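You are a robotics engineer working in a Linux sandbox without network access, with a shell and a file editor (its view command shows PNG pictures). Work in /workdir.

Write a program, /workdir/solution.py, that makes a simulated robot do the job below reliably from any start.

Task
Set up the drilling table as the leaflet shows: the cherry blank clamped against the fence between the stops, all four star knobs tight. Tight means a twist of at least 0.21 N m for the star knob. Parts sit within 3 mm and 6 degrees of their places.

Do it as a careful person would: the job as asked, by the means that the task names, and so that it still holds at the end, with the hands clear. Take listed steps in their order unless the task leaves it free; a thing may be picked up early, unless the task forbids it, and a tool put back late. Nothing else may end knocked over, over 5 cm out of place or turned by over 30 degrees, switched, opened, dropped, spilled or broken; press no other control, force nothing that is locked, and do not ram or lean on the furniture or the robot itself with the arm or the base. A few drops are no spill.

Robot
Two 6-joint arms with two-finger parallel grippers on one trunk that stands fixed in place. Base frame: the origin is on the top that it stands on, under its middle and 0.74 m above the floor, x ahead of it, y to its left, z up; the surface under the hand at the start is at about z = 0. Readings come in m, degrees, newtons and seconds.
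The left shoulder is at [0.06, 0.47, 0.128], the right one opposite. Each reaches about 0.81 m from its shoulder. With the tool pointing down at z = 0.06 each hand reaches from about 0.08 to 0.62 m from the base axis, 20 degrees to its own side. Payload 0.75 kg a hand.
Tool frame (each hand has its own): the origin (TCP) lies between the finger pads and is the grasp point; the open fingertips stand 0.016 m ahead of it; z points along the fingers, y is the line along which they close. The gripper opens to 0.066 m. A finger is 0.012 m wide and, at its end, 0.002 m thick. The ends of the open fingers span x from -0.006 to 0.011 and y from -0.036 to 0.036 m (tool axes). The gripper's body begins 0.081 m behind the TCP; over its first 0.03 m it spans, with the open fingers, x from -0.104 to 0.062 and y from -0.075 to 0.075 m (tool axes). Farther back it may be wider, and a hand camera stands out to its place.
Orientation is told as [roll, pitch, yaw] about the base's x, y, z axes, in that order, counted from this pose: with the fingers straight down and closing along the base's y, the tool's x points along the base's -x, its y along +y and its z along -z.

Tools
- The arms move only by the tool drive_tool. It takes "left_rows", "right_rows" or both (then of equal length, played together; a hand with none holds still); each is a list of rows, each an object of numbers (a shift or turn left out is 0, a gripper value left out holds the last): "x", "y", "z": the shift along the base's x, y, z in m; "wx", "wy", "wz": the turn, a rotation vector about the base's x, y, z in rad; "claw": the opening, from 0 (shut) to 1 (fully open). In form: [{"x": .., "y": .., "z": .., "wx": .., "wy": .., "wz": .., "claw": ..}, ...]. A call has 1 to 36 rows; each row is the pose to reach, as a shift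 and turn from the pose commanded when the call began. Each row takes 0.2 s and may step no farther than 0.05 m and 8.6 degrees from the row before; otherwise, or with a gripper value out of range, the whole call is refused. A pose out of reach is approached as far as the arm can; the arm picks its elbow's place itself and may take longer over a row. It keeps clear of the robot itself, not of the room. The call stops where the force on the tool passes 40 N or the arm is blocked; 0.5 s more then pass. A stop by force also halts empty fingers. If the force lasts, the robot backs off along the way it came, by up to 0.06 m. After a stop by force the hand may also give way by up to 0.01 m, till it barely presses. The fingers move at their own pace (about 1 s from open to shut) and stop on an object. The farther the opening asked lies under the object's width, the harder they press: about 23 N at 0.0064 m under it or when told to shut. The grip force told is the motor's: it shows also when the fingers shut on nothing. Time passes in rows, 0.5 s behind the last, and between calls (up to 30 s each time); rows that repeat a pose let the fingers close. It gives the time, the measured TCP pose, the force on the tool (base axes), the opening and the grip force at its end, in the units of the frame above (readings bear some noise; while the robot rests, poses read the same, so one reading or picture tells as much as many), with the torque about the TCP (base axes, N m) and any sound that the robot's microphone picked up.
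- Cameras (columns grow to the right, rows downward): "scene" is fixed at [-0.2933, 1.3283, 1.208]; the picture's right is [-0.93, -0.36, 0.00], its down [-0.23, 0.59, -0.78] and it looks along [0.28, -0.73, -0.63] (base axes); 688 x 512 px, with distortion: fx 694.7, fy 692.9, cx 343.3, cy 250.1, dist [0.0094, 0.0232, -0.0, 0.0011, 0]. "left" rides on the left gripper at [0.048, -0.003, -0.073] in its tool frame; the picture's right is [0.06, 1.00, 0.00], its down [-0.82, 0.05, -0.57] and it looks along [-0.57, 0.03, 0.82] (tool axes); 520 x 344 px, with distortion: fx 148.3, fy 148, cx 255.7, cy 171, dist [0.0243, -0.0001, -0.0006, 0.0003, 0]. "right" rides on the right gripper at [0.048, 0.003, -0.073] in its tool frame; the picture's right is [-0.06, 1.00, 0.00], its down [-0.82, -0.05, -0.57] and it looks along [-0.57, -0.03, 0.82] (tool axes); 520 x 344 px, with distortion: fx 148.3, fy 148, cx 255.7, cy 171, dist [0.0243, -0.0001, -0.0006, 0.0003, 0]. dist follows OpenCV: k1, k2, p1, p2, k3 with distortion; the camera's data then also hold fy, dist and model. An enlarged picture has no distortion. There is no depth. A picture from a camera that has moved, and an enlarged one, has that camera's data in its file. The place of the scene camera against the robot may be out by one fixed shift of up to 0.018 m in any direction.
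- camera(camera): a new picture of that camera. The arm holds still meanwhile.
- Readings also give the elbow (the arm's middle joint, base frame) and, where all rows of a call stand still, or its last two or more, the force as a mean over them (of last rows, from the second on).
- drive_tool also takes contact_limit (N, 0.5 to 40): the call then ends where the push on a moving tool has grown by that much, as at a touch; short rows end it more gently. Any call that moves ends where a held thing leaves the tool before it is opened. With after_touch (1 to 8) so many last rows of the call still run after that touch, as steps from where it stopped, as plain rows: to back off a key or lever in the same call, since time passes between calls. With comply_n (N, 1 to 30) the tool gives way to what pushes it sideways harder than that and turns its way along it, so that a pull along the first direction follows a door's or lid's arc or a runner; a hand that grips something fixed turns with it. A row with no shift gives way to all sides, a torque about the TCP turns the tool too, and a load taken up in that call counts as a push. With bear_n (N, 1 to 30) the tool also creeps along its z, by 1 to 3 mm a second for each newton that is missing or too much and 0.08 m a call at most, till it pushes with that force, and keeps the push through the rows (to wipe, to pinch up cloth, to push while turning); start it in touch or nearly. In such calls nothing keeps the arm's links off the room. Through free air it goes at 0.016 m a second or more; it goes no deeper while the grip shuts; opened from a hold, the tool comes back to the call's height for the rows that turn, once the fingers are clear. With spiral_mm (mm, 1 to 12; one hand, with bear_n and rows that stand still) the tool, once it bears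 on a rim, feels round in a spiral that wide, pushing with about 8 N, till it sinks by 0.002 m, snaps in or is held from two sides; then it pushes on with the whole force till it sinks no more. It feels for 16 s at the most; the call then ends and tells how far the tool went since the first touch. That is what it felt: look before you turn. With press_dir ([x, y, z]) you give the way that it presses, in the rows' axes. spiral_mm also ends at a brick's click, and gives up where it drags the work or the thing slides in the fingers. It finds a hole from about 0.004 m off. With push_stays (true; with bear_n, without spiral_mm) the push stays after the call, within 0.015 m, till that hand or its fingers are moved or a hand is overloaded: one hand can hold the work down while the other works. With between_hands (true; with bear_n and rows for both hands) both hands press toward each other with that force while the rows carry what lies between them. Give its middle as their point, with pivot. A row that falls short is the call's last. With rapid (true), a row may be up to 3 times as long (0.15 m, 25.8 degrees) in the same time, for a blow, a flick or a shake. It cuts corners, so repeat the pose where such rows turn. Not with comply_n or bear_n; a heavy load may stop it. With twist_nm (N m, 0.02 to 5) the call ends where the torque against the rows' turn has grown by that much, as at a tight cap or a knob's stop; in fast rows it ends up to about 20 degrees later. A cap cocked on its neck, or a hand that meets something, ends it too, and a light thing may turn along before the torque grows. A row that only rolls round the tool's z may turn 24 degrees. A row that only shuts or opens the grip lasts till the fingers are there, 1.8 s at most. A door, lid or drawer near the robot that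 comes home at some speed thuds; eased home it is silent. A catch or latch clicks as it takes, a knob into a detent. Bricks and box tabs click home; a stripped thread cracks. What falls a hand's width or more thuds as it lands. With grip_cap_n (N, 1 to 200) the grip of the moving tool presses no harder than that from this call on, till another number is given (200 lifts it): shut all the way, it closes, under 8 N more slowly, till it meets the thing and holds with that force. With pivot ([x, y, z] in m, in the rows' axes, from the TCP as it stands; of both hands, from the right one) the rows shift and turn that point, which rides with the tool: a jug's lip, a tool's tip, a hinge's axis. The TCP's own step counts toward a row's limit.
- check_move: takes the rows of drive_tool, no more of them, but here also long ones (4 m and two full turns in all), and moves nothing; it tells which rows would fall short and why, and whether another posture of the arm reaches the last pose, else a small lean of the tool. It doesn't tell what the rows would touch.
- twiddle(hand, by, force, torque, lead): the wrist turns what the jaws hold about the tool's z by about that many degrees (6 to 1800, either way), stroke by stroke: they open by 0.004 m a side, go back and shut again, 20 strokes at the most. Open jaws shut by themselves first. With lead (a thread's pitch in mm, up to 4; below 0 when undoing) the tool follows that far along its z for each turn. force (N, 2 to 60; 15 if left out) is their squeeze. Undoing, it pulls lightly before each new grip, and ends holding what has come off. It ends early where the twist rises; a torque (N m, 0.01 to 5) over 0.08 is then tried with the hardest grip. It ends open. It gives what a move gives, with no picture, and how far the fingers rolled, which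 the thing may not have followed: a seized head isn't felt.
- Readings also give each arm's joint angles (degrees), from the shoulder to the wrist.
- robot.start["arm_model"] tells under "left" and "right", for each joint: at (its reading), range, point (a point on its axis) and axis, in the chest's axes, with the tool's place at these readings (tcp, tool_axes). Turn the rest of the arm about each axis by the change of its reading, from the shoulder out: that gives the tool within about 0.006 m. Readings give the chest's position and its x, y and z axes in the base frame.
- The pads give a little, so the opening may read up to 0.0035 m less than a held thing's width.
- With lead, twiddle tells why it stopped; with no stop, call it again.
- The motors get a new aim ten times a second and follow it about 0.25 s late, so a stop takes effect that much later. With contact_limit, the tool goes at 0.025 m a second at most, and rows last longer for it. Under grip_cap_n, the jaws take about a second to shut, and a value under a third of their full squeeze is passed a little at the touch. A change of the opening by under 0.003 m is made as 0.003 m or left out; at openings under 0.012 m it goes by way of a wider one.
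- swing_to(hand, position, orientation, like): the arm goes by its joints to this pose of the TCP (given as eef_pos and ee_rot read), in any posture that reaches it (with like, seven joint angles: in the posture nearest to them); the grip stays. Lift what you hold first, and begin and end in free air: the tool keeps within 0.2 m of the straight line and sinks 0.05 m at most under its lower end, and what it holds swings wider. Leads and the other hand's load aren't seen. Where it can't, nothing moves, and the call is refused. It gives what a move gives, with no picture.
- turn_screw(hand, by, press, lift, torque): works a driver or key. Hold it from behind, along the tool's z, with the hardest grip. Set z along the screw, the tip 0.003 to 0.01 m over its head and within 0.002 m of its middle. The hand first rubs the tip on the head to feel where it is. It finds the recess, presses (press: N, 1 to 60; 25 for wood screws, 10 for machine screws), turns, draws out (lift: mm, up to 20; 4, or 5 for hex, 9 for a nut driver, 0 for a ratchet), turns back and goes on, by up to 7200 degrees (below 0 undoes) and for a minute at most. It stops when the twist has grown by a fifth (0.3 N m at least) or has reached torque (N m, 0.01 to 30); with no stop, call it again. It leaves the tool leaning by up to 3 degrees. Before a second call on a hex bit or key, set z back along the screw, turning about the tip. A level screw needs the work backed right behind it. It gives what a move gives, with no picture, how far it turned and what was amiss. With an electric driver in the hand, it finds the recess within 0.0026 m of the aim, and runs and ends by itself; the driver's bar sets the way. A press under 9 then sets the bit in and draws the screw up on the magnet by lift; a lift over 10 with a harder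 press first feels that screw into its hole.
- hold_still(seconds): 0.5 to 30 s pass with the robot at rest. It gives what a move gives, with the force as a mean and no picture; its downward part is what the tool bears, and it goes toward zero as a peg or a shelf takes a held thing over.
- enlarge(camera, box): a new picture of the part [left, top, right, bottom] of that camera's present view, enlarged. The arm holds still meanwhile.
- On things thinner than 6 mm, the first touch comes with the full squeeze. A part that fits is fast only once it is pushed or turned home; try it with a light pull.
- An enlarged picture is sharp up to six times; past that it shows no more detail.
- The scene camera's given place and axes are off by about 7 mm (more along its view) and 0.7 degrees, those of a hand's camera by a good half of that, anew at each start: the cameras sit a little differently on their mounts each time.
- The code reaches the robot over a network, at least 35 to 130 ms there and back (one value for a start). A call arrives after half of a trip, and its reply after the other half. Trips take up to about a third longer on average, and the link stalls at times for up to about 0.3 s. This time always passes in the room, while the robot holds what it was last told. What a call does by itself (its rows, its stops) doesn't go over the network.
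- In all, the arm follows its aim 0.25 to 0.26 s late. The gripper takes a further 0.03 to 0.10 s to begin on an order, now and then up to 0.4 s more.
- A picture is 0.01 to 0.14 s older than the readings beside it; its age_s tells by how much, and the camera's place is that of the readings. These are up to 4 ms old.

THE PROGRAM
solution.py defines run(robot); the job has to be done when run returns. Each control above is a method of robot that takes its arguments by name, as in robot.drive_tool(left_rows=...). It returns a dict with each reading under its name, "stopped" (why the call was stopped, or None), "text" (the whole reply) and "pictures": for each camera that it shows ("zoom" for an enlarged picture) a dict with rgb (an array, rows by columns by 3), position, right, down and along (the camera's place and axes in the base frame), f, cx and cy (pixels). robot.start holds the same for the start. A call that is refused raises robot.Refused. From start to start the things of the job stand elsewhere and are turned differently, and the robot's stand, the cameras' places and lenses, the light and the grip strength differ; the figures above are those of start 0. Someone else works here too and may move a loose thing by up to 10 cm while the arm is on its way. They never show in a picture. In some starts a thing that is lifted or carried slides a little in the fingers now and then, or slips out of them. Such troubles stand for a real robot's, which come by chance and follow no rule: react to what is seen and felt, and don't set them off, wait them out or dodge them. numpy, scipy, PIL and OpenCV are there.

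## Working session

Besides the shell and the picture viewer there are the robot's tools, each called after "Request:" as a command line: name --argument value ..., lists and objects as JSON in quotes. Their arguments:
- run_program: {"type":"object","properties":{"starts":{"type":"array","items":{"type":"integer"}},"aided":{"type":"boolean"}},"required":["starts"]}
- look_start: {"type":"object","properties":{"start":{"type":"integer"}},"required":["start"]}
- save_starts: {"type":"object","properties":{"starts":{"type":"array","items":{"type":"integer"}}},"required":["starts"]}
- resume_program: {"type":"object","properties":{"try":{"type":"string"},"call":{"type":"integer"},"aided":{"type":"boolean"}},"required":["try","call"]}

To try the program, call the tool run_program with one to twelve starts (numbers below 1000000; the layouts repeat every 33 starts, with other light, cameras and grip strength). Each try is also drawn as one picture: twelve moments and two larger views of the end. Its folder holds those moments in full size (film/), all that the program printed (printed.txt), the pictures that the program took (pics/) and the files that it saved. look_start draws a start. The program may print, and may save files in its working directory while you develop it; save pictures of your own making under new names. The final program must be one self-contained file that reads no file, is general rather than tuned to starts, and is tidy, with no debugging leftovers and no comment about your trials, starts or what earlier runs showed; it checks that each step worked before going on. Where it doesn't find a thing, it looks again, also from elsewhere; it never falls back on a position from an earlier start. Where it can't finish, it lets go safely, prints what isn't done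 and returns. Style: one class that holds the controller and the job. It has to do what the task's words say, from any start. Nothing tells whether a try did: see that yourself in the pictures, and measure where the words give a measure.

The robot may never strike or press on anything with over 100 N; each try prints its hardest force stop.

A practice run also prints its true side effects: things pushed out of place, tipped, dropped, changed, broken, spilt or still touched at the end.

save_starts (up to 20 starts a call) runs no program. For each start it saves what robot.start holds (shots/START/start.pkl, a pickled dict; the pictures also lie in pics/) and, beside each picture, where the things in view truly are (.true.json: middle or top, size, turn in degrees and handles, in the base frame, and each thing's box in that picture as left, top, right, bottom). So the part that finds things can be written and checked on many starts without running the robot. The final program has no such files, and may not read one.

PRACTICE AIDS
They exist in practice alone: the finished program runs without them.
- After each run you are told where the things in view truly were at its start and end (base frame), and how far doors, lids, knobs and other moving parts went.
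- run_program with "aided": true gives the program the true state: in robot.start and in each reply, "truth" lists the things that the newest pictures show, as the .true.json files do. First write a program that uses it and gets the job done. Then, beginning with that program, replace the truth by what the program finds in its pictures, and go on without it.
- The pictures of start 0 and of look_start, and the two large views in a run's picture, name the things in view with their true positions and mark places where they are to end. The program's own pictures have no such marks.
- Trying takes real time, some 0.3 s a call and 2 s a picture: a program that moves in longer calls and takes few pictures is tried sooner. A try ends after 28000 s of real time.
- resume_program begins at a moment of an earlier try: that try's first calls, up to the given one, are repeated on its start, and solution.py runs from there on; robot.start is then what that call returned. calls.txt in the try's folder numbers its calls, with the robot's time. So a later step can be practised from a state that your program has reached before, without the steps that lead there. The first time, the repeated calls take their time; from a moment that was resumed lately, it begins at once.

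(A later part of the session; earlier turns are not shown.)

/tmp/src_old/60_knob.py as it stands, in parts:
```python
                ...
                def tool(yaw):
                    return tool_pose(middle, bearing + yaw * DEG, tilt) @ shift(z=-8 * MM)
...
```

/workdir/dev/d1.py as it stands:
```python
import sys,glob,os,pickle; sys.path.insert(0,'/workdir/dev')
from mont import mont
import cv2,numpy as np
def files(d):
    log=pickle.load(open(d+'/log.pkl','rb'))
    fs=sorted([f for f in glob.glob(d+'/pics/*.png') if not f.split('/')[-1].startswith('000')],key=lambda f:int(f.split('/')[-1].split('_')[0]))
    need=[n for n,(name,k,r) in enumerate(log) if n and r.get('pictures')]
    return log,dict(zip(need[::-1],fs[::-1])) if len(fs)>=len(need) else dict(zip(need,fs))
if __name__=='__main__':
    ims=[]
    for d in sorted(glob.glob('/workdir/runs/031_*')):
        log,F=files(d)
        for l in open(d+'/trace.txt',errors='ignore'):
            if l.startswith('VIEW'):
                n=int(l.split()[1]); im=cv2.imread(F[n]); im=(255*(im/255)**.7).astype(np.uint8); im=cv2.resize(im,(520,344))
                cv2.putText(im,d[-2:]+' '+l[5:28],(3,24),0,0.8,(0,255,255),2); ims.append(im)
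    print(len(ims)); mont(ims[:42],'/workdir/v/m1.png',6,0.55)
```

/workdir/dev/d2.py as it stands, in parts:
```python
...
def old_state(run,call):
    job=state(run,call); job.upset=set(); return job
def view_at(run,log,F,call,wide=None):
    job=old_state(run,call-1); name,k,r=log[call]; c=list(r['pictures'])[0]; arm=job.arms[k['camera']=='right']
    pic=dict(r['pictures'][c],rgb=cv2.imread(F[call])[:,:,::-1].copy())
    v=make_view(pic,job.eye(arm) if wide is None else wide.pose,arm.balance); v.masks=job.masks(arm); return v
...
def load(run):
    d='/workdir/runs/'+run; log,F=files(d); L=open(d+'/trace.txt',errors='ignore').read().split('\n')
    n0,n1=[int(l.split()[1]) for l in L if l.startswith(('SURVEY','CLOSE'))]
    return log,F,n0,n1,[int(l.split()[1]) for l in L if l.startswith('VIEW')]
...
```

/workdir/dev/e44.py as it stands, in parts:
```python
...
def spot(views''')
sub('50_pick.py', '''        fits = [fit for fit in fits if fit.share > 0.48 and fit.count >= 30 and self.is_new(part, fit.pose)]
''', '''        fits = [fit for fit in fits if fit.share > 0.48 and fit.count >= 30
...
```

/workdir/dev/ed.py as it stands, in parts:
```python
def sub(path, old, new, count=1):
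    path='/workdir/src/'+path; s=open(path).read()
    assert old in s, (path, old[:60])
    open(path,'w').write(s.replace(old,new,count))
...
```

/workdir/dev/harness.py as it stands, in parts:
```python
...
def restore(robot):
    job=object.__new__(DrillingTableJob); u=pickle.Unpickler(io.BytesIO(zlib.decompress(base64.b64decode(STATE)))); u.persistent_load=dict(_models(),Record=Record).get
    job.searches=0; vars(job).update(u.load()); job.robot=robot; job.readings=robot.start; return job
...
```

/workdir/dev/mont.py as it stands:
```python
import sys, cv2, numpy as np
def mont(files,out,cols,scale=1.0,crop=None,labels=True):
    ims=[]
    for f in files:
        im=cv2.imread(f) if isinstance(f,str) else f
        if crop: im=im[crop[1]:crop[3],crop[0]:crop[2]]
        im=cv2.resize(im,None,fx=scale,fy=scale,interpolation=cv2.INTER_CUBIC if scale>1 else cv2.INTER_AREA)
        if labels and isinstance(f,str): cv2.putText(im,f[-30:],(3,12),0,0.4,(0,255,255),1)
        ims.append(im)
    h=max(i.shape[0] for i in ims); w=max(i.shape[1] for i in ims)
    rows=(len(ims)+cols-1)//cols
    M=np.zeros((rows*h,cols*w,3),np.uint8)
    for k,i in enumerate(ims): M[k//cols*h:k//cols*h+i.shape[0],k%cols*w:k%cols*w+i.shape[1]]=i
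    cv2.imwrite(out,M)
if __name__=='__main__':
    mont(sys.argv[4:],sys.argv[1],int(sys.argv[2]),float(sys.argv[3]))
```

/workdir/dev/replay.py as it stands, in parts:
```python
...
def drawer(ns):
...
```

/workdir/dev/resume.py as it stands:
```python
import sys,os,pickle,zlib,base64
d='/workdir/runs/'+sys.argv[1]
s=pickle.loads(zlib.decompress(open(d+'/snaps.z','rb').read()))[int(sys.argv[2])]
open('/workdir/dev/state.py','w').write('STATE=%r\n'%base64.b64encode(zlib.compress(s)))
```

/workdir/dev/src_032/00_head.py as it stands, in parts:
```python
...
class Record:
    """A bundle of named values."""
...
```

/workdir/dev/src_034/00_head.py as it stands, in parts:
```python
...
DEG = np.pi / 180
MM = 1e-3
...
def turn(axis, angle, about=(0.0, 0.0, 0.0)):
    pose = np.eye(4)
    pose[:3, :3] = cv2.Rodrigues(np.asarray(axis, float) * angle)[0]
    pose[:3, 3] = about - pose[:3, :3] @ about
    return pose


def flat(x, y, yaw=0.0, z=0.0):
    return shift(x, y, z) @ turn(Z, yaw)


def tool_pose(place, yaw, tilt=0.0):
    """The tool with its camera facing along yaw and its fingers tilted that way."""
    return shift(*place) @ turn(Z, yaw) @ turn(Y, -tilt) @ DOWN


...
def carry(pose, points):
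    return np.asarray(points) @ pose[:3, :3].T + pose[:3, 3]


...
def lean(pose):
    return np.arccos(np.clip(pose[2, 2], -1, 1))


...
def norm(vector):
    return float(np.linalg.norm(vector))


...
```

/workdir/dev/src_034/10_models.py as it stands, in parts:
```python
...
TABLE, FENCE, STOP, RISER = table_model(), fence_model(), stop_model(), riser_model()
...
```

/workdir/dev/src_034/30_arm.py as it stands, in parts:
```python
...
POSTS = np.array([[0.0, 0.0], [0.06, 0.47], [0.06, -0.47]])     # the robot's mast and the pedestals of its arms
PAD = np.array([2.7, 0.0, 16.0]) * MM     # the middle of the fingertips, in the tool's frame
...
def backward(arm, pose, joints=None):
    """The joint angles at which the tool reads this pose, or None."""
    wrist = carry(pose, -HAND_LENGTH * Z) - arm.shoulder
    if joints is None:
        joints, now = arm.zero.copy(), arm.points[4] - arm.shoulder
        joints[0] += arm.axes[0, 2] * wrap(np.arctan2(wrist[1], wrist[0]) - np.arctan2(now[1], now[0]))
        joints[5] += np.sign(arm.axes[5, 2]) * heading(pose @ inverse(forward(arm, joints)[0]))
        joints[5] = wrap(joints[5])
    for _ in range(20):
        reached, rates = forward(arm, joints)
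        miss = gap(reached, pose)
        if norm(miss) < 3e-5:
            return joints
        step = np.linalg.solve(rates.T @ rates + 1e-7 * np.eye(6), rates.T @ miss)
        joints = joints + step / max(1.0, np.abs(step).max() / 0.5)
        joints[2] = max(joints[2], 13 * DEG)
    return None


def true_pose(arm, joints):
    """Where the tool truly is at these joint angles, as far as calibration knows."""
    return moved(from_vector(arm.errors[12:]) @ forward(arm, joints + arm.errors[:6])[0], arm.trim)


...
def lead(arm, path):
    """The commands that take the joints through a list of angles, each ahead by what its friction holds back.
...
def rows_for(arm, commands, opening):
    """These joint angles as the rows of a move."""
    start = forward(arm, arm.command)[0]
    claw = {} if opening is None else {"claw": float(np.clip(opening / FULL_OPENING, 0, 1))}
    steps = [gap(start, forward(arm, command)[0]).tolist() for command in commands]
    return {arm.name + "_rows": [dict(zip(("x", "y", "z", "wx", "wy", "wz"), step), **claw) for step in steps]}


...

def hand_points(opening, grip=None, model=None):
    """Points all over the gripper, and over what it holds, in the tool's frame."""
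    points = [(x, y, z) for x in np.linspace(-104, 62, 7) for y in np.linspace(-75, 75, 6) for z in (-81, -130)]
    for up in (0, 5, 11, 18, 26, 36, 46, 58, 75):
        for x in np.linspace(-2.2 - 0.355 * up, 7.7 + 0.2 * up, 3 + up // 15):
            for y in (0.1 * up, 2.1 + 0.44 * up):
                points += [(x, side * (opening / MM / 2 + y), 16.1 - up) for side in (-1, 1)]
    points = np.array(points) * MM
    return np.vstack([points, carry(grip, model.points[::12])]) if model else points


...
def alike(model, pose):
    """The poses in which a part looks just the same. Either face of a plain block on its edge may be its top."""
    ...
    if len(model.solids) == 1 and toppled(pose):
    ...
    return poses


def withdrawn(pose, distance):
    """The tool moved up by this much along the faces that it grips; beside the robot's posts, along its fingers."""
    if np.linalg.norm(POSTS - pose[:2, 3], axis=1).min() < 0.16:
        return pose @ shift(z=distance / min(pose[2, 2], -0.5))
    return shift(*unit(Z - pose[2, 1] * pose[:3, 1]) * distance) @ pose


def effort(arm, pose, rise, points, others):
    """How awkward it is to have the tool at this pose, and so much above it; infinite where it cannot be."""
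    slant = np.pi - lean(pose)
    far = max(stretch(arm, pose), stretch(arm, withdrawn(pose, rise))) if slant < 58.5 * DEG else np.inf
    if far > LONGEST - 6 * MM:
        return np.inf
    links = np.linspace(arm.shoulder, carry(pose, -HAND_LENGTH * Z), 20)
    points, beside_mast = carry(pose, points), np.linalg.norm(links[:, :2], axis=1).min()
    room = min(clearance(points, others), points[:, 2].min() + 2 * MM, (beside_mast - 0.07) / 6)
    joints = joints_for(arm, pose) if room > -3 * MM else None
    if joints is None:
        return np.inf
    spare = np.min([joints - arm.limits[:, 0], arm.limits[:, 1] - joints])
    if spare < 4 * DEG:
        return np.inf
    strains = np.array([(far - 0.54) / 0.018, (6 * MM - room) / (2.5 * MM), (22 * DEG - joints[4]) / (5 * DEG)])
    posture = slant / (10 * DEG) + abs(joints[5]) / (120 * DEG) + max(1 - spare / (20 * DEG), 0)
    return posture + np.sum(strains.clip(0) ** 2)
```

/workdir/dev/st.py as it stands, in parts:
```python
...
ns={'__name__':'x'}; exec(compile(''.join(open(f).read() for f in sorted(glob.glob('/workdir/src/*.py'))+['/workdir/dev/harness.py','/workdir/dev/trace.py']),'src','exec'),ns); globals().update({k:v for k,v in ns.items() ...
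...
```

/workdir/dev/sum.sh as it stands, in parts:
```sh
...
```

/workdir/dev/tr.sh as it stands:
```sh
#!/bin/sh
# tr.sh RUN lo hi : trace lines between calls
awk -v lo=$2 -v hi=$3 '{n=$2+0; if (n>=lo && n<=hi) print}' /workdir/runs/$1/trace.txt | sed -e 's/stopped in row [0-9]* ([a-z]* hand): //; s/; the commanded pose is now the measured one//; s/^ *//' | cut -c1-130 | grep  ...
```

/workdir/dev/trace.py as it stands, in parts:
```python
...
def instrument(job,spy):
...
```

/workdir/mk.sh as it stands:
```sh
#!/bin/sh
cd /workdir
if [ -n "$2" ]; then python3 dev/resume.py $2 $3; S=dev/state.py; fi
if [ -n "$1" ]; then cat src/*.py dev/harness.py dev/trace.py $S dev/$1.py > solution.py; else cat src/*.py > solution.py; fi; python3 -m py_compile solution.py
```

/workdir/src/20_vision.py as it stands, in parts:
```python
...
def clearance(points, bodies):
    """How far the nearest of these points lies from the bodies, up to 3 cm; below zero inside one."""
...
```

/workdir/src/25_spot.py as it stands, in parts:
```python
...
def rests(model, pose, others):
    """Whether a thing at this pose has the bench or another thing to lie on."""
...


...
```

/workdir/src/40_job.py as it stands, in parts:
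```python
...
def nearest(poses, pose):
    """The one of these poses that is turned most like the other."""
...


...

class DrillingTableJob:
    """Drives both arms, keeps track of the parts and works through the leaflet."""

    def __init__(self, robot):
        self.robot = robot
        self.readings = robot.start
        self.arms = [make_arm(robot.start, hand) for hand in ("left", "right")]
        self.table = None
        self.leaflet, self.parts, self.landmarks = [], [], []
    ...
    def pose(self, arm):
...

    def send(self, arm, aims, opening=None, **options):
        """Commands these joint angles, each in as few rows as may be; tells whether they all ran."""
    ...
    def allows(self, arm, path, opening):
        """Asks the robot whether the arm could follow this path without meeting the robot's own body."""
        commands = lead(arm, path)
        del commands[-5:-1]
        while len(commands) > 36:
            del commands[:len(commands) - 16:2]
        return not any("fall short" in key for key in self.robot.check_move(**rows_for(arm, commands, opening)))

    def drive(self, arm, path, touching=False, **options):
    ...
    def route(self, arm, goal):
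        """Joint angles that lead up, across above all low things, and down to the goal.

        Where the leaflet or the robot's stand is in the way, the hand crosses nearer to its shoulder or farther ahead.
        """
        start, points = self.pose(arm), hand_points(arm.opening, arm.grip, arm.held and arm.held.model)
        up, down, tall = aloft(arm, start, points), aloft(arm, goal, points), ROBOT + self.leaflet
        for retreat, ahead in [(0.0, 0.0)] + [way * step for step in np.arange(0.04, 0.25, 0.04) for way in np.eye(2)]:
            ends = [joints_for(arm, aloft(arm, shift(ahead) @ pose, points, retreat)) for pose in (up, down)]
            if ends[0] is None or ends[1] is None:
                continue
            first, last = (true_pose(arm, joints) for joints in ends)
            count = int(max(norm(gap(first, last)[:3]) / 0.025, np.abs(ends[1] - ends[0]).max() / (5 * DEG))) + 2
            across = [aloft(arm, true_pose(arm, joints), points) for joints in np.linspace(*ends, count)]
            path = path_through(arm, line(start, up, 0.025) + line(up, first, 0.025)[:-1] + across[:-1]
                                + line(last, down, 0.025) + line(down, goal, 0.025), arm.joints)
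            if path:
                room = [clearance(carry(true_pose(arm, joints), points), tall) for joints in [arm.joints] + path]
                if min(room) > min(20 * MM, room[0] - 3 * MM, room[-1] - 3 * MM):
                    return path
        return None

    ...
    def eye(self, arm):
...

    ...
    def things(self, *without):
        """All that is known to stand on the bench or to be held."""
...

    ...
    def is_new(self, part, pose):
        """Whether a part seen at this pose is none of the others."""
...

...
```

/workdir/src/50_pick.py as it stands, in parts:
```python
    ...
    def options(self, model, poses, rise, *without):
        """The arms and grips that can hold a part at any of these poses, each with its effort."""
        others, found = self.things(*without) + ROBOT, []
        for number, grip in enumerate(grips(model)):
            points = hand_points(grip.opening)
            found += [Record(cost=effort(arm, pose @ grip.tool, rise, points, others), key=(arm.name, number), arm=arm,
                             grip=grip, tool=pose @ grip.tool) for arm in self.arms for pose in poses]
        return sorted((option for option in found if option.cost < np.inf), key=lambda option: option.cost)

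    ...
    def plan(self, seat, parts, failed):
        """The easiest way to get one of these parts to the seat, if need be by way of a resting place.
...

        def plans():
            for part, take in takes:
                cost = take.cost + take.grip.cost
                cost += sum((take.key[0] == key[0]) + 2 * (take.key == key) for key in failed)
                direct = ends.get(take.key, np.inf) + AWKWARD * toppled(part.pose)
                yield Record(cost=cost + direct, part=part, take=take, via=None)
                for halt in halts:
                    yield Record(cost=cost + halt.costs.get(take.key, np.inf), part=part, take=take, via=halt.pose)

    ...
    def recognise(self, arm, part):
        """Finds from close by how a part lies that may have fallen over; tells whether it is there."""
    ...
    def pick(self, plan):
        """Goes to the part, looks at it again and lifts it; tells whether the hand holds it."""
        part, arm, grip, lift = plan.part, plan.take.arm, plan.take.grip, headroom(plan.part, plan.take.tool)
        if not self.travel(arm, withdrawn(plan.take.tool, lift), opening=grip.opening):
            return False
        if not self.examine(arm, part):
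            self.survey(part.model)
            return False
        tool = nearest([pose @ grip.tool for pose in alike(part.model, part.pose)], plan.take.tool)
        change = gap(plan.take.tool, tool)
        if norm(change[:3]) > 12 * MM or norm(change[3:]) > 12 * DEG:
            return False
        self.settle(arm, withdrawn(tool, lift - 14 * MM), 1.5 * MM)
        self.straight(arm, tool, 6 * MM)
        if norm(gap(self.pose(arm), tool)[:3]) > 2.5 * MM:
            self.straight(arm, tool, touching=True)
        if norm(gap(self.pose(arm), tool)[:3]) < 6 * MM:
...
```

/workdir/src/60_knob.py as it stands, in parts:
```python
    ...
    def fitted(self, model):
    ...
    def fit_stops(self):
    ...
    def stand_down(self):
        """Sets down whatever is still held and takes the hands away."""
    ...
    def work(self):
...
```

```bash
cd /workdir; for r in 030_start46 034_start112 030_start49 034_start115 033_start98 038_start139 034_start120 033_start92; do echo "== $r"; awk '/allows.*False/{n++; l=$0; next} /plan /{ if(n) print n, "refused; last:", l, "|", $0; n=0} /EVENT.*out of reach/{print}' runs/$r/trace.txt | cut -c1-230; done; python3 - <<'E'
import pickle,glob,re,collections
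for d in ('030_start46','033_start98','038_start139','034_start120','041_start181'):
    log=pickle.load(open('/workdir/runs/'+d+'/log.pkl','rb'))
    for n,(name,k,r) in enumerate(log):
        for key in r:
            if 'out of reach' in key: print(d,n,len(k.get('left_rows',k.get('right_rows'))),r[key])
E
```

```text
== 030_start46
6 refused; last:   allows 538-538 False 172.7 391.1 94.6 173.9 39.6 -9.3 |  plan 532-539 stop block cost 13.0 left at [177.0, 393.0, 60.0] slant 24 via None
    EVENT 544 left None None ['left hand out of reach, approached as far as the arm can'] held None 181.3 396.7 67.5 34.
    EVENT 545 left None None ['left hand out of reach, approached as far as the arm can'] held None 180.9 396.7 67.2 35.
9 refused; last:   allows 555-555 False 169.9 390.3 96.1 -175.4 -40.0 -0.1 |  plan 547-556 stop block cost 15.8 left at [179.0, 395.0, 61.0] slant 30 via None
11 refused; last:   allows 576-576 False 191.8 400.5 95.9 163.9 37.4 -43.7 |  plan 566-577 stop block cost 18.5 left at [180.0, 395.0, 60.0] slant 36 via None
1 refused; last:   allows 619-619 False 208.2 395.1 95.3 -59.2 158.2 6.7 |  plan 618-620 stop block cost 12.8 left at [212.0, 398.0, 62.0] slant 12 via None
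== 034_start112
1 refused; last:   allows 177-177 False 466.4 -39.5 115.4 -109.7 -111.8 -28.6 |  plan 177-178 maple fence cost 11.4 right at [466.0, -35.0, 72.0] slant 35 via None
2 refused; last:   allows 216-216 False 465.1 -31.2 112.6 -106.2 -107.8 -33.9 |  plan 215-217 maple fence cost 13.7 right at [465.0, -26.0, 71.0] slant 29 via None
12 refused; last:   allows 600-600 False 189.9 399.3 94.4 164.0 36.7 -44.3 |  plan 588-601 stop block cost 16.5 left at [178.0, 394.0, 59.0] slant 36 via None
== 030_start49
2 refused; last:   allows 534-534 False 212.8 466.3 95.0 137.6 -115.8 -0.4 |  plan 533-536 stop block cost 19.7 right at [78.0, 101.0, 64.0] slant 12 via None
15 refused; last:   allows 590-590 False 210.4 479.7 95.2 103.2 122.8 -22.2 |  plan 575-591 stop block cost 13.1 left at [213.0, 462.0, 63.0] slant 24 via None
== 034_start115
1 refused; last:   allows 854-854 False 457.5 -176.3 52.8 23.3 178.1 -0.3 |  plan 854-855 hold-down arm cost 10.0 right at [452.0, -175.0, 18.0] slant 0 via ([220.0, -55.0, 0.0], 0)
== 033_start98
3 refused; last:   allows 801-801 False 218.9 -434.2 51.5 -65.9 -161.7 -1.6 |  plan 799-802 hold-down arm cost 12.1 right at [215.0, -431.0, 18.0] slant 5 via ([230.0, 88.0, 0.0], 0)
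    EVENT 807 right None None ['right hand out of reach, approached as far as the arm can'] held None 211.6 -429.9 29.6 -1
    EVENT 808 right None None ['right hand out of reach, approached as far as the arm can'] held None 212.1 -428.3 25.6 -1
10 refused; last:   allows 823-823 False 209.1 -424.9 50.9 66.0 154.8 -6.8 |  plan 814-824 hold-down arm cost 18.0 right at [214.0, -430.0, 17.0] slant 18 via ([230.0, 88.0, 0.0], 0)
4 refused; last:   allows 1011-1011 False 120.3 -305.8 58.1 31.3 141.1 -10.3 |  plan 1008-1012 star knob cost 12.4 right at [122.0, -299.0, 18.0] slant 42 via None
== 038_start139
1 refused; last:   allows 565-565 False 249.5 225.6 59.1 -18.0 166.5 2.4 |  plan 565-566 cherry blank cost 9.8 left at [248.0, 225.0, 22.0] slant 11 via None
    EVENT 683 right None None ['right hand out of reach, approached as far as the arm can'] held None 39.4 -89.2 37.0 -28.
    EVENT 684 right None None ['right hand out of reach, approached as far as the arm can'] held None 41.4 -88.7 36.2 -28.
1 refused; last:   allows 689-689 False 46.9 -87.1 67.3 28.7 -172.2 0.9 |  plan 689-690 walnut riser cost 8.8 right at [41.0, -93.0, 26.0] slant 12 via None
1 refused; last:   allows 729-729 False 366.8 -389.1 52.7 79.8 161.2 -1.1 |  plan 729-730 hold-down arm cost 2.6 right at [357.0, -282.0, 18.0] slant 2 via None
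3 refused; last:   allows 922-922 False 179.0 -396.5 57.9 71.2 -147.3 11.5 |  plan 920-923 star knob cost 7.4 right at [172.0, -405.0, 20.0] slant 24 via None
== 034_start120
1 refused; last:   allows 672-672 False 247.6 182.3 59.1 -4.6 179.3 -1.4 |  plan 672-673 cherry blank cost 11.8 left at [242.0, 181.0, 21.0] slant 1 via ([229.0, 50.0, 0.0], 0)
1 refused; last:   allows 829-829 False 226.0 -527.2 53.4 -54.8 170.6 0.4 |  plan 827-830 hold-down arm cost 2.7 right at [50.0, -168.0, 19.0] slant 1 via None
1 refused; last:   allows 866-866 False 217.9 -533.0 49.7 -157.1 -50.5 -43.3 |  plan 866-867 hold-down arm cost 12.0 right at [222.0, -530.0, 19.0] slant 1 via ([229.0, -13.0, 0.0], 0)
      EVENT 881 right None None ['right hand out of reach, approached as far as the arm can'] held None 198.3 -550.6 97.2 -5
1 refused; last:   allows 989-989 False 200.2 -448.3 60.8 -32.2 176.7 -0.3 |  plan 988-990 star knob cost 0.3 right at [341.0, -468.0, 24.0] slant 1 via None
== 033_start92
2 refused; last:   allows 837-837 False 278.0 231.5 56.6 -2.0 174.0 0.4 |  plan 836-838 cherry blank cost 11.0 left at [274.0, 231.0, 20.0] slant 0 via ([236.0, 54.0, 0.0], 0)
4 refused; last:   allows 1260-1260 False 223.7 -446.9 61.0 110.9 122.8 -17.6 |  plan 1257-1261 star knob cost 6.3 right at [224.0, -447.0, 24.0] slant 18 via None
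030_start46 544 10 row 5 (row 5: the arm would meet the robot's body; short by 0.005 m and 0.0 degrees)
030_start46 545 7 row 2 (row 2: the arm would meet the robot's body; short by 0.008 m and 0.0 degrees)
033_start98 807 10 row 4 (row 4: the arm would meet the robot's body; short by 0.008 m and 0.0 degrees)
033_start98 808 8 row 3 (row 3: the arm would meet the robot's body; short by 0.009 m and 0.0 degrees)
038_start139 683 11 row 6 (row 6: the arm would meet the robot's body; short by 0.009 m and 0.0 degrees)
038_start139 684 7 row 2 (row 2: the arm would meet the robot's body; short by 0.012 m and 0.0 degrees)
034_start120 881 27 row 22 (row 22: the arm would meet the robot's body; short by 0.015 m and 0.0 degrees)
041_start181 713 31 row 17 (row 17: joint 5 at its end (1 is at the shoulder); short by 0.007 m and 0.0 degrees)
```

```bash
cd /workdir; cat > dev/h4.py <<'E'
import sys; sys.path.insert(0,'/workdir/dev')
from d2 import *
draw=drawer(ns)
run,n='031_start5',297; d='/workdir/runs/'+run; log,F=files(d)
for l in open(d+'/trace.txt',errors='ignore'):
    if l.startswith('TRUTH'): t=eval(l[6:])
    if l.startswith('VIEW %d '%n): break
print(t); model=FENCE; job=old_state(run,n); job.parts=[p for p in job.parts if p.fitted]
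wide=view_at(run,log,F,n-1); close=view_at(run,log,F,n,wide); job.views_of=lambda *a:[wide,close]
part=Record(model=model,pose=flat(*t['centre'][:2],1.0)@model.lyings[0].pose,fitted=False)
L=ns['likeliest']
def lk(view,model,fits,others):
    for f in fits: print('%.2f'%f.share,f.count,'lean %.0f'%(lean(f.pose)/DEG),(carry(f.pose,model.middle)/MM).round(),'low %.1f'%(carry(f.pose,model.corners)[:,2].min()/MM))
    global FITS; FITS=fits
    return L(view,model,fits,others)
ns['likeliest']=lk; job.recognise(None,part)
mont([draw(wide,[(model,part.pose)]),draw(wide,[(model,max(FITS,key=lambda f:f.share*(lean(f.pose)<70*DEG)).pose)])],'/workdir/v/m1.png',2,1.2)
E
python3 dev/h4.py
```

```text
{'name': 'maple fence', 'centre': [0.232, 0.069, 0.034], 'size': [0.33, 0.04, 0.057], 'yaw': 100.0, 'tilt': 47, 'foot_top_z': [-0.001, 0.068]}
0.50 498 lean 40 [229. 114.  40.] low 3.6
0.58 499 lean 41 [229. 116.  40.] low 3.7
0.55 516 lean 41 [253. -18.  40.] low 5.2
0.56 522 lean 41 [253. -18.  41.] low 5.6
0.70 536 lean 90 [248.  23.  47.] low 26.6
```

View /workdir/v/m1.png

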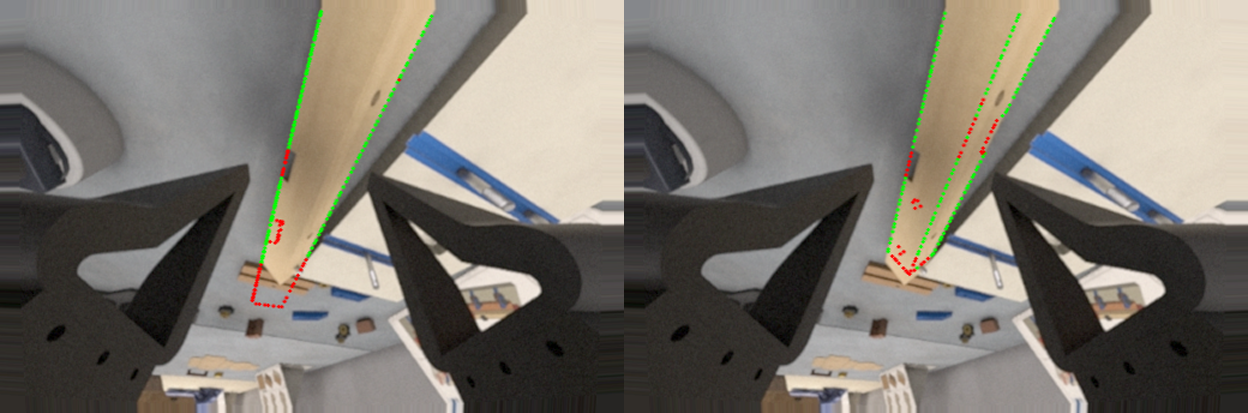

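```bash
cd /workdir; cat >> dev/h4.py <<'E'
I=ns['identify']
def ident(*a):
    f=I(*a); O=job.things(part)
    if f.share>0.6: print('ALL %.2f'%f.share,'lean %.0f'%(lean(f.pose)/DEG),(carry(f.pose,model.middle)/MM).round(),'low %.1f'%(carry(f.pose,model.corners)[:,2].min()/MM),job.is_new(part,f.pose),rests(model,f.pose,O),'%.1f'%(clearance(carry(f.pose,model.points),O)/MM))
    return f
ns['identify']=ident; ns['likeliest']=L
for yaw in (1.0,3.5,0.2,2.2):
    part.pose=flat(*t['centre'][:2],yaw)@model.lyings[0].pose; job.recognise(None,part); print('->',lean(part.pose)/DEG,(carry(part.pose,model.middle)/MM).round())
print([(p.model.name,(p.pose[:3,3]/MM).round()) for p in job.parts], job.table[:3,3])
E
python3 dev/h4.py | tail -32
```

```text
{'name': 'maple fence', 'centre': [0.232, 0.069, 0.034], 'size': [0.33, 0.04, 0.057], 'yaw': 100.0, 'tilt': 47, 'foot_top_z': [-0.001, 0.068]}
0.50 498 lean 40 [229. 114.  40.] low 3.6
0.58 499 lean 41 [229. 116.  40.] low 3.7
0.55 516 lean 41 [253. -18.  40.] low 5.2
0.56 522 lean 41 [253. -18.  41.] low 5.6
0.70 536 lean 90 [248.  23.  47.] low 26.6
ALL 0.73 lean 0 [229.  80.  63.] low 33.5 True False 19.2
ALL 0.82 lean 23 [227. 119.  64.] low 29.0 True False 14.7
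ALL 0.70 lean 90 [248.  23.  47.] low 26.6 True True 7.9
ALL 0.71 lean 81 [227. 157.  46.] low 20.3 True False 22.0
-> 89.62841534266714 [248.  23.  47.]
ALL 0.74 lean 0 [231.  69.  63.] low 33.6 True False 17.2
ALL 0.73 lean 0 [229.  80.  63.] low 33.5 True False 19.2
ALL 0.82 lean 23 [227. 119.  64.] low 29.0 True False 14.7
ALL 0.70 lean 90 [248.  23.  47.] low 26.6 True True 7.9
ALL 0.71 lean 81 [227. 157.  46.] low 20.3 True False 22.0
-> 89.62841534266714 [248.  23.  47.]
ALL 0.74 lean 8 [233.  70.  61.] low 29.2 True True 11.9
ALL 0.73 lean 0 [229.  80.  63.] low 33.5 True False 19.2
ALL 0.82 lean 23 [227. 119.  64.] low 29.0 True False 14.7
ALL 0.70 lean 90 [248.  23.  47.] low 26.6 True True 7.9
ALL 0.71 lean 81 [227. 157.  46.] low 20.3 True False 22.0
-> 7.73819348461738 [233.  70.  61.]
ALL 0.73 lean 0 [229.  80.  63.] low 33.5 True False 19.2
ALL 0.82 lean 23 [227. 119.  64.] low 29.0 True False 14.7
ALL 0.70 lean 90 [248.  23.  47.] low 26.6 True True 7.9
ALL 0.71 lean 81 [227. 157.  46.] low 20.3 True False 22.0
-> 89.62841534266714 [248.  23.  47.]
[('rack', array([ 293., -176.,   -1.]))] [0.4069 0.0637 0.    ]
```

```bash
cd /workdir; cat > /tmp/e2.py <<'E'
import sys; sys.path.insert(0,'/workdir/dev')
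from ed import *
sub('40_job.py','''        """Asks the robot whether the arm could follow this path without meeting the robot's own body."""
        commands = lead(arm, path)
''','''        """Asks the robot whether the arm could follow this path without meeting the robot's own body."""
        if abs(arm.opening - opening) > 3 * MM:     # the robot judges by the fingers as they stand
            self.send(arm, [arm.command], opening)
        commands = lead(arm, path)
''')
sub('40_job.py','''**rows_for(arm, commands, opening)))
''','''**rows_for(arm, commands, None)))
''')
sub('40_job.py','''            if path:
                room = [clearance(carry(true_pose(arm, joints), points), tall) for joints in [arm.joints] + path]
''','''            if path and min(spare(arm, joints) for joints in path) > min(1 * DEG, spare(arm, arm.joints) - 1 * DEG):
                room = [clearance(carry(true_pose(arm, joints), points), tall) for joints in [arm.joints] + path]
''')
sub('30_arm.py','''def hand_points(''','''def spare(arm, joints):
    """How far the joints stay from the ends of their ranges."""
    return np.min([joints - arm.limits[:, 0], arm.limits[:, 1] - joints])


def hand_points(''')
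sub('30_arm.py','''    if joints is None:
        return np.inf
    spare = np.min([joints - arm.limits[:, 0], arm.limits[:, 1] - joints])
    if spare < 4 * DEG:
        return np.inf
''','''    if joints is None or spare(arm, joints) < 4 * DEG:
        return np.inf
''')
sub('30_arm.py','max(1 - spare / (20 * DEG), 0)','max(1 - spare(arm, joints) / (20 * DEG), 0)')
sub('30_arm.py','''def withdrawn(pose, distance):
    """The tool moved up by this much along the faces that it grips; beside the robot's posts, along its fingers."""
    if np.linalg.norm(POSTS - pose[:2, 3], axis=1).min() < 0.16:
''','''def off_post(pose):
    """The level way to this pose from the nearest of the robot's posts."""
    return min(pose[:2, 3] - POSTS, key=norm)


def withdrawn(pose, distance):
    """The tool moved up by this much along the faces that it grips; beside the robot's posts, along its fingers."""
    if norm(off_post(pose)) < 0.16:
''')
sub('50_pick.py','''                             grip=grip, tool=pose @ grip.tool) for arm in self.arms for pose in poses]
''','''                             grip=grip, tool=pose @ grip.tool, roll=np.eye(4)) for arm in self.arms for pose in poses]
''')
sub('50_pick.py','''
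        def plans():
''','''        takes += [(part, leaning(take)) for part, take in takes if norm(off_post(take.tool)) < 0.19]

        def plans():
''')
sub('50_pick.py','nearest([pose @ grip.tool for pose in alike(part.model, part.pose)], plan.take.tool)','nearest([pose @ grip.tool @ plan.take.roll for pose in alike(part.model, part.pose)], plan.take.tool)')
sub('40_job.py','''class DrillingTableJob:''','''def leaning(take):
    """The grip with the hand leaning a little away from the nearest post; the part tilts with the closing fingers."""
    roll = turn(X, np.sign(off_post(take.tool) @ take.tool[:2, 1]) * 8 * DEG, PAD - 4 * MM * Z)
    return Record(**{**vars(take), "tool": take.tool @ roll, "roll": roll, "cost": take.cost + 3.5})


class DrillingTableJob:''')
E
python3 /tmp/e2.py; cat > dev/h5.py <<'E'
exec(open('/workdir/dev/st.py').read())
for yaw in (99,-80):
    t=Record(tool=tool_pose((0.21,0.461,0.06),yaw*DEG),cost=0); l=leaning(t)
    print(carry(t.tool,-0.1*Z),carry(l.tool,-0.1*Z)*1000,carry(l.tool,PAD)*1000,carry(t.tool,PAD)*1000)
E
python3 dev/h5.py
```

```text
[0.21 0.46 0.16] [225.4  463.44 158.91] [209.87 458.25  44.04] [210.42 458.33  44.  ]
[0.21 0.46 0.16] [225.35 463.71 158.91] [208.98 463.56  44.04] [209.53 463.66  44.  ]
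```

```bash
cd /workdir; cat > dev/x16.py <<'E'
def experiment(robot):
    job=restore(robot); instrument(job,robot)
    job.fit_stops.__func__
    fence=job.fitted(FENCE)[0].pose
    for p in job.parts:
        if p.model is STOP: p.fitted=False
    job.fit_stops()
    job.stand_down()
E
./mk.sh x16 041_start181 596; python3 - <<'E'
import pickle
log=pickle.load(open('/workdir/runs/041_start181/log.pkl','rb')); print([ (n,log[n][0]) for n in range(593,599)])
E
sed -n 594,598p runs/041_start181/calls.txt
```

```text
[(593, 'drive_tool'), (594, 'drive_tool'), (595, 'camera'), (596, 'enlarge'), (597, 'drive_tool'), (598, 'check_move')]
594 1396.2 s drive_tool
595 1396.2 s camera
596 1396.3 s enlarge
597 1403.1 s drive_tool
598 1403.2 s check_move
```

Request:
resume_program --try "041_start181" --call 596

```text
start 181: the program ran to its end; ended at 1470 s after 63 calls; force stops 0; side effects: none; picture: runs/043_start181/film.png
truly, at the start (base frame, m): drilling table middle [0.395, 0.06, 0.044], turned -90.0 degrees; backer insert middle [0.629, 0.277, 0.009], turned 38.0 degrees; maple fence middle [0.208, 0.024, 0.029], turned -92.0 degrees; cherry rail blank middle [0.345, 0.322, 0.01], turned 1.0 degrees; stop block middle [0.075, 0.102, 0.029], turned -5.0 degrees; walnut riser middle [0.108, 0.004, 0.015], turned 82.0 degrees; hold-down arm middle [0.458, -0.172, 0.008], turned 74.0 degrees; stop block middle [0.208, 0.466, 0.029], turned -170.0 degrees; walnut riser middle [0.025, -0.291, 0.015], turned 31.0 degrees; hold-down arm middle [0.41, -0.413, 0.008], turned -149.0 degrees; star knob middle [0.112, -0.226, 0.011], turned -104.0 degrees; star knob middle [0.142, -0.288, 0.011], turned -46.0 degrees; star knob middle [0.377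, -0.253, 0.011], turned 30.0 degrees; star knob middle [0.255, -0.234, 0.011], turned -11.0 degrees; drilling table leaflet middle [0.638, -0.024, 0.133], turned -87.0 degrees
truly, at the end (base frame, m): drilling table middle [0.391, 0.062, 0.044], turned -89.0 degrees; backer insert middle [0.412, 0.062, 0.021], turned 91.0 degrees; maple fence middle [0.462, 0.062, 0.059], turned -89.0 degrees; cherry rail blank middle [0.345, 0.322, 0.01], turned 1.0 degrees; stop block middle [0.464, -0.074, 0.06], turned -89.0 degrees; walnut riser middle [0.108, 0.004, 0.015], turned 82.0 degrees; hold-down arm middle [0.458, -0.172, 0.008], turned 74.0 degrees; stop block middle [0.46, 0.197, 0.06], turned 91.0 degrees; walnut riser middle [0.025, -0.291, 0.015], turned 31.0 degrees; hold-down arm middle [0.41, -0.413, 0.008], turned -149.0 degrees; star knob middle [0.46, 0.133, 0.085], turned -41.0 degrees; star knob middle [0.462, -0.007, 0.085], turned -12.0 degrees; star knob middle [0.255, -0.234, 0.011], turned -11.0 degrees
cpu 4 calls 64
```

```bash
cd /workdir; sh dev/tr.sh 043_start181 0 70 '^ *m ' | cut -c1-170 | awk '/allows.*False/{n++; next} {if(n) print n" refused"; n=0; print}' | head -40
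```

```text
install 1-0 INSTALLED stop block 71.0 -136.8 29.6 -0.0 0.4 0.1
park 1-1 None
22 refused
allows 25-25 True 221.6 453.3 94.0 -105.6 -127.2 -1.9
plan 1-25 stop block cost 12.6 left at [216.0, 459.0, 62.0] slant 15 via None
travel 26-26 True l z94.0 err -0.1 -0.1 -0.7 0.1 -0.1 -0.1 F [-1, 0, -1]
examine 27-28 True stop block 0.94 -178.6 406.4 0.4 0.4 0.2 99.6
follow 29-29 True l z81.3 err -0.6 -0.3 -1.3 -0.0 0.2 0.2 F [4, -2, -3]
follow 30-30 True l z63.5 err 0.3 0.1 -0.9 0.2 0.1 -0.2 F [-2, 0, -3]
claw 31-31 0.0 -> 30.5 28.8 N
follow 32-32 True l z98.1 err -1.0 -0.1 -0.2 0.0 -0.3 0.0 F [-3, 1, -3]
check_grip 33-34 True -179.9 406.1 34.4 -5.4 4.1 -79.2
pick 26-34 True
travel 35-35 True l z147.8 err -1.3 0.2 -1.2 -0.1 0.1 -0.0 F [-7, 5, -6]
check_grip 36-37 True 69.6 134.8 82.9 -0.2 1.1 179.9
follow 38-38 True l z142.9 err 0.2 -0.3 -0.4 -0.1 0.1 0.2 F [3, -1, 0]
check_grip 39-40 True 70.1 134.0 78.4 -0.3 -0.5 -179.6
follow 41-41 True l z142.9 err 0.3 -0.1 -0.2 0.0 -0.2 0.1 F [-3, 3, -3]
approach 35-41 ..
follow 42-42 True l z138.2 err 0.5 -0.3 -0.2 0.1 -0.0 -0.1 F [-1, 1, -3]
follow 43-43 True l z133.5 err -0.1 -0.3 1.0 0.1 -0.1 -0.0 F [-4, 3, -4]
follow 44-44 True l z130.9 err -0.1 -0.3 0.1 0.1 -0.1 -0.2 F [-3, 3, -4]
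lower 42-44 True level 40.0 miss 0.1 -0.1 37.1 0.1 -0.1 -0.2
check_grip 45-46 True 69.6 135.1 67.3 -0.5 0.3 -179.8
follow 47-47 True l z121.1 err 0.3 -0.8 -0.0 -0.0 0.2 -0.1 F [1, -2, -2]
follow 48-48 True l z111.0 err 0.4 -0.3 0.4 0.2 0.0 -0.0 F [5, -5, 3]
follow 49-49 True l z103.8 err 0.4 -0.4 0.2 0.1 0.1 0.1 F [2, -3, 1]
follow 50-50 True l z99.5 err 0.4 -0.4 0.7 -0.0 0.1 -0.0 F [5, -5, 3]
follow 51-51 True l z95.8 err 0.5 -0.6 0.8 -0.0 0.1 -0.1 F [5, -4, 2]
follow 52-52 True l z92.1 err 0.2 -0.5 2.5 -0.0 0.1 -0.0 F [-2, 2, -2]
follow 53-53 True l z90.8 err 0.1 -0.5 3.6 -0.1 0.0 -0.0 F [-1, 1, 2]
lower 47-53 True level 0.0 miss 0.1 -0.7 0.6 -0.1 0.0 -0.0
check_grip 54-55 True 70.6 134.5 30.5 0.2 0.1 -179.8
sink 42-55 True
claw 56-57 39.0 -> 39.4 0.0 N
follow 58-58 True l z125.5 err 0.6 -0.8 1.7 0.0 -0.0 -0.1 F [3, -3, 0]
let_go 56-58 None
examine 59-60 True stop block 0.93 70.8 134.8 30.5 0.9 0.1 -179.8
deliver 26-60 True
install 1-60 INSTALLED stop block 70.8 134.8 30.5 0.9 0.1 -179.8
```

```bash
cd /workdir; cat > dev/x17.py <<'E'
def experiment(robot):
    g=globals(); o0,l0=off_post,leaning
    def off(pose): v=o0(pose); return v*min(1,0.18/norm(v))
    def lea(take): t=l0(take); t.cost-=6; return t
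    g['off_post']=off; g['leaning']=lea
    job=DrillingTableJob(robot); instrument(job,robot)
    job.work()
E
./mk.sh x17
```

```text
(no output)
```

Request:
run_program --starts '[46,98]' --aided true

```text
start 46: the program ran to its end; ended at 2488 s after 1058 calls; force stops 0; side effects: none; picture: runs/044_start46/film.png
truly, at the start (base frame, m): drilling table middle [0.395, -0.04, 0.044], turned -90.0 degrees; backer insert middle [0.629, 0.364, 0.009], turned -141.0 degrees; maple fence middle [0.228, -0.016, 0.029], turned -94.0 degrees; cherry rail blank middle [0.284, 0.24, 0.01], turned 171.0 degrees; stop block middle [0.5, 0.279, 0.029], turned 99.0 degrees; walnut riser middle [0.317, -0.533, 0.015], turned -118.0 degrees; hold-down arm middle [0.479, -0.396, 0.008], turned 16.0 degrees; stop block middle [0.179, 0.386, 0.029], turned -65.0 degrees; walnut riser middle [0.373, -0.303, 0.016], turned 21.0 degrees; hold-down arm middle [0.395, -0.462, 0.008], turned -149.0 degrees; star knob middle [0.232, -0.369, 0.011], turned -29.0 degrees; star knob middle [0.203, -0.475, 0.011], turned -90.0 degrees; star knob middle [0.299, -0.373, 0.011], turned -78.0 degrees; star knob middle [0.288, -0.447, 0.011], turned -31.0 degrees
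truly, at the end (base frame, m): drilling table middle [0.392, -0.039, 0.044], turned -89.0 degrees; backer insert middle [0.412, -0.039, 0.021], turned -179.0 degrees; maple fence middle [0.463, -0.038, 0.059], turned -89.0 degrees; cherry rail blank middle [0.415, -0.039, 0.04], turned 91.0 degrees; stop block middle [0.464, -0.174, 0.06], turned -89.0 degrees; walnut riser middle [0.348, -0.109, 0.04], turned -90.0 degrees; hold-down arm middle [0.374, 0.031, 0.057], turned -90.0 degrees; stop block middle [0.461, 0.098, 0.06], turned 91.0 degrees; walnut riser middle [0.348, 0.031, 0.04], turned 90.0 degrees; hold-down arm middle [0.375, -0.109, 0.057], turned -90.0 degrees; star knob middle [0.347, 0.031, 0.076], turned -62.0 degrees; star knob middle [0.348, -0.109, 0.076], turned -121.0 degrees; star knob middle [0.462, 0.032, 0.085], turned -128.0 degrees; star knob middle [0.463, -0.108, 0.085], turned 0.0 degrees
The drilling table is set up.
cpu 146 calls 1059

start 98: the program ran to its end; ended at 2898 s after 1256 calls; force stops 0; side effects: none; picture: runs/044_start98/film.png
truly, at the start (base frame, m): drilling table middle [0.395, 0.06, 0.044], turned -90.0 degrees; backer insert middle [0.44, 0.445, 0.009], turned -23.0 degrees; maple fence middle [0.233, 0.055, 0.029], turned -86.0 degrees; cherry rail blank middle [0.286, 0.314, 0.01], turned 2.0 degrees; stop block middle [0.362, 0.452, 0.029], turned 170.0 degrees; walnut riser middle [0.243, -0.322, 0.015], turned 165.0 degrees; hold-down arm middle [0.148, -0.147, 0.008], turned 84.0 degrees; stop block middle [0.066, 0.312, 0.029], turned 105.0 degrees; walnut riser middle [0.482, -0.4, 0.015], turned -165.0 degrees; hold-down arm middle [0.214, -0.428, 0.008], turned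 -135.0 degrees; star knob middle [0.209, -0.253, 0.011], turned -79.0 degrees; star knob middle [0.124, -0.308, 0.011], turned -57.0 degrees; star knob middle [0.335, -0.273, 0.011], turned -15.0 degrees; star knob middle [0.403, -0.228, 0.011], turned -35.0 degrees; drilling table leaflet middle [0.671, 0.138, 0.133], turned -92.0 degrees
truly, at the end (base frame, m): drilling table middle [0.391, 0.062, 0.044], turned -89.0 degrees; backer insert middle [0.411, 0.063, 0.021], turned 1.0 degrees; maple fence middle [0.461, 0.065, 0.059], turned -88.0 degrees; cherry rail blank middle [0.414, 0.064, 0.04], turned -88.0 degrees; stop block middle [0.457, 0.2, 0.06], turned 92.0 degrees; walnut riser middle [0.345, 0.131, 0.04], turned -89.0 degrees; hold-down arm middle [0.375, -0.008, 0.057], turned -88.0 degrees; stop block middle [0.466, -0.07, 0.06], turned 92.0 degrees; walnut riser middle [0.348, -0.008, 0.04], turned -89.0 degrees; hold-down arm middle [0.372, 0.131, 0.057], turned -89.0 degrees; star knob middle [0.348, -0.009, 0.076], turned -156.0 degrees; star knob middle [0.345, 0.131, 0.076], turned 14.0 degrees; star knob middle [0.46, 0.134, 0.085], turned 31.0 degrees; star knob middle [0.463, -0.006, 0.085], turned -75.0 degrees
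The drilling table is set up.
cpu 285 calls 1257
```

```bash
cd /workdir; sh dev/sum.sh 044_start46 044_start98 | cut -c1-170; grep -h "plan " runs/044_start*/trace.txt | cut -c1-140
```

```text
044_start46: feel 4 tq 8 | 
  survey 45-81 [fence blank block block arm arm insert riser riser@20 knob knob knob knob]
044_start98: feel 0 tq 9 | 
  examine 159-160 False star knob 0.01 6.8 -291.0 -0.0 -0.3 -0.2 142.6
  survey 161-210 [blank block block arm arm riser riser knob knob knob knob]
  pick 158-210 False
  deliver 158-210 False
  deliver 696-722 False
  pick 724-733 False
  deliver 724-733 False
  pick 735-744 False
  deliver 735-744 False
  pick 746-757 False
  deliver 746-757 False
  pick 759-768 False
  deliver 759-768 False
  pick 770-779 False
  deliver 770-779 False
  pick 781-790 False
  deliver 781-790 False
  pick 792-803 False
  deliver 792-803 False
  pick 805-814 False
  deliver 805-814 False
 plan 82-82 backer insert cost 15.2 left at [624.0, 376.0, 20.0] slant 14 via ([330.0, -33.0, 30.0], 0)
 plan 110-111 backer insert cost 4.4 right at [333.0, -34.0, 50.0] slant 10 via None
 plan 141-142 maple fence cost 6.8 right at [230.0, -12.0, 39.0] slant 31 via None
 plan 182-182 star knob cost 0.2 right at [294.0, -438.0, 23.0] slant 10 via None
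 plan 322-322 star knob cost 7.9 right at [306.0, -370.0, 23.0] slant 37 via None
 plan 459-460 stop block cost 8.4 left at [497.0, 287.0, 63.0] slant 10 via ([230.0, -35.0, 0.0], 0)
 plan 487-489 stop block cost 0.7 right at [233.0, -32.0, 63.0] slant 8 via None
 plan 523-541 stop block cost 12.3 left at [178.0, 392.0, 60.0] slant 31 via None
 plan 578-579 cherry blank cost 11.9 left at [281.0, 244.0, 22.0] slant 14 via None
 plan 649-650 walnut riser cost -1.7 right at [327.0, -528.0, 28.0] slant 8 via None
 plan 685-686 walnut riser cost 4.3 right at [381.0, -294.0, 27.0] slant 9 via None
 plan 725-726 hold-down arm cost -0.4 right at [407.0, -462.0, 19.0] slant 9 via None
 plan 760-761 hold-down arm cost 14.7 right at [486.0, -391.0, 15.0] slant 31 via None
 plan 801-802 star knob cost -2.3 right at [213.0, -473.0, 23.0] slant 8 via None
 plan 940-940 star knob cost 2.6 right at [239.0, -366.0, 24.0] slant 19 via None
 plan 82-82 backer insert cost 0.3 left at [442.0, 445.0, 20.0] slant 8 via None
 plan 115-116 maple fence cost 5.7 left at [234.0, 54.0, 39.0] slant 25 via None
 plan 155-157 star knob cost 4.5 right at [401.0, -233.0, 22.0] slant 25 via None
 plan 211-212 star knob cost 6.7 right at [373.0, -323.0, 23.0] slant 30 via None
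 plan 440-440 star knob cost 5.6 right at [334.0, -272.0, 23.0] slant 9 via ([229.0, -30.0, 0.0], 0)
 plan 466-468 star knob cost -0.8 left at [232.0, -29.0, 24.0] slant 11 via None
 plan 590-591 stop block cost 15.6 left at [64.0, 312.0, 62.0] slant 8 via ([229.0, 60.0, 0.0], 0)
 plan 617-619 stop block cost 8.7 right at [231.0, 60.0, 64.0] slant 20 via None
 plan 656-658 stop block cost 1.0 left at [364.0, 455.0, 63.0] slant 7 via None
 plan 694-695 cherry blank cost 0.1 left at [289.0, 313.0, 21.0] slant 10 via None
 plan 723-723 cherry blank cost 5.8 left at [393.0, 61.0, 51.0] slant 10 via None
 plan 734-734 cherry blank cost 6.7 left at [393.0, 60.0, 50.0] slant 8 via None
 plan 745-745 cherry blank cost 9.6 left at [393.0, 66.0, 50.0] slant 10 via None
 plan 758-758 cherry blank cost 10.6 left at [393.0, 61.0, 51.0] slant 10 via None
 plan 769-769 cherry blank cost 11.6 left at [393.0, 60.0, 50.0] slant 8 via None
 plan 780-780 cherry blank cost 13.7 left at [393.0, 62.0, 51.0] slant 14 via None
 plan 791-791 cherry blank cost 15.6 left at [393.0, 66.0, 50.0] slant 10 via None
 plan 804-804 cherry blank cost 16.6 left at [393.0, 61.0, 51.0] slant 10 via None
 plan 834-836 walnut riser cost 1.6 right at [481.0, -403.0, 26.0] slant 10 via None
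 plan 869-870 walnut riser cost 13.9 right at [239.0, -323.0, 27.0] slant 42 via None
 plan 915-916 hold-down arm cost 5.9 right at [145.0, -148.0, 17.0] slant 14 via None
 plan 951-957 hold-down arm cost 12.7 right at [213.0, -431.0, 17.0] slant 9 via ([242.0, -7.0, 0.0], 0)
 plan 982-984 hold-down arm cost -0.3 left at [226.0, -39.0, 19.0] slant 9 via None
 plan 1020-1022 star knob cost -0.4 right at [209.0, -253.0, 24.0] slant 11 via None
 plan 1136-1136 star knob cost 9.4 right at [120.0, -306.0, 24.0] slant 43 via None
```

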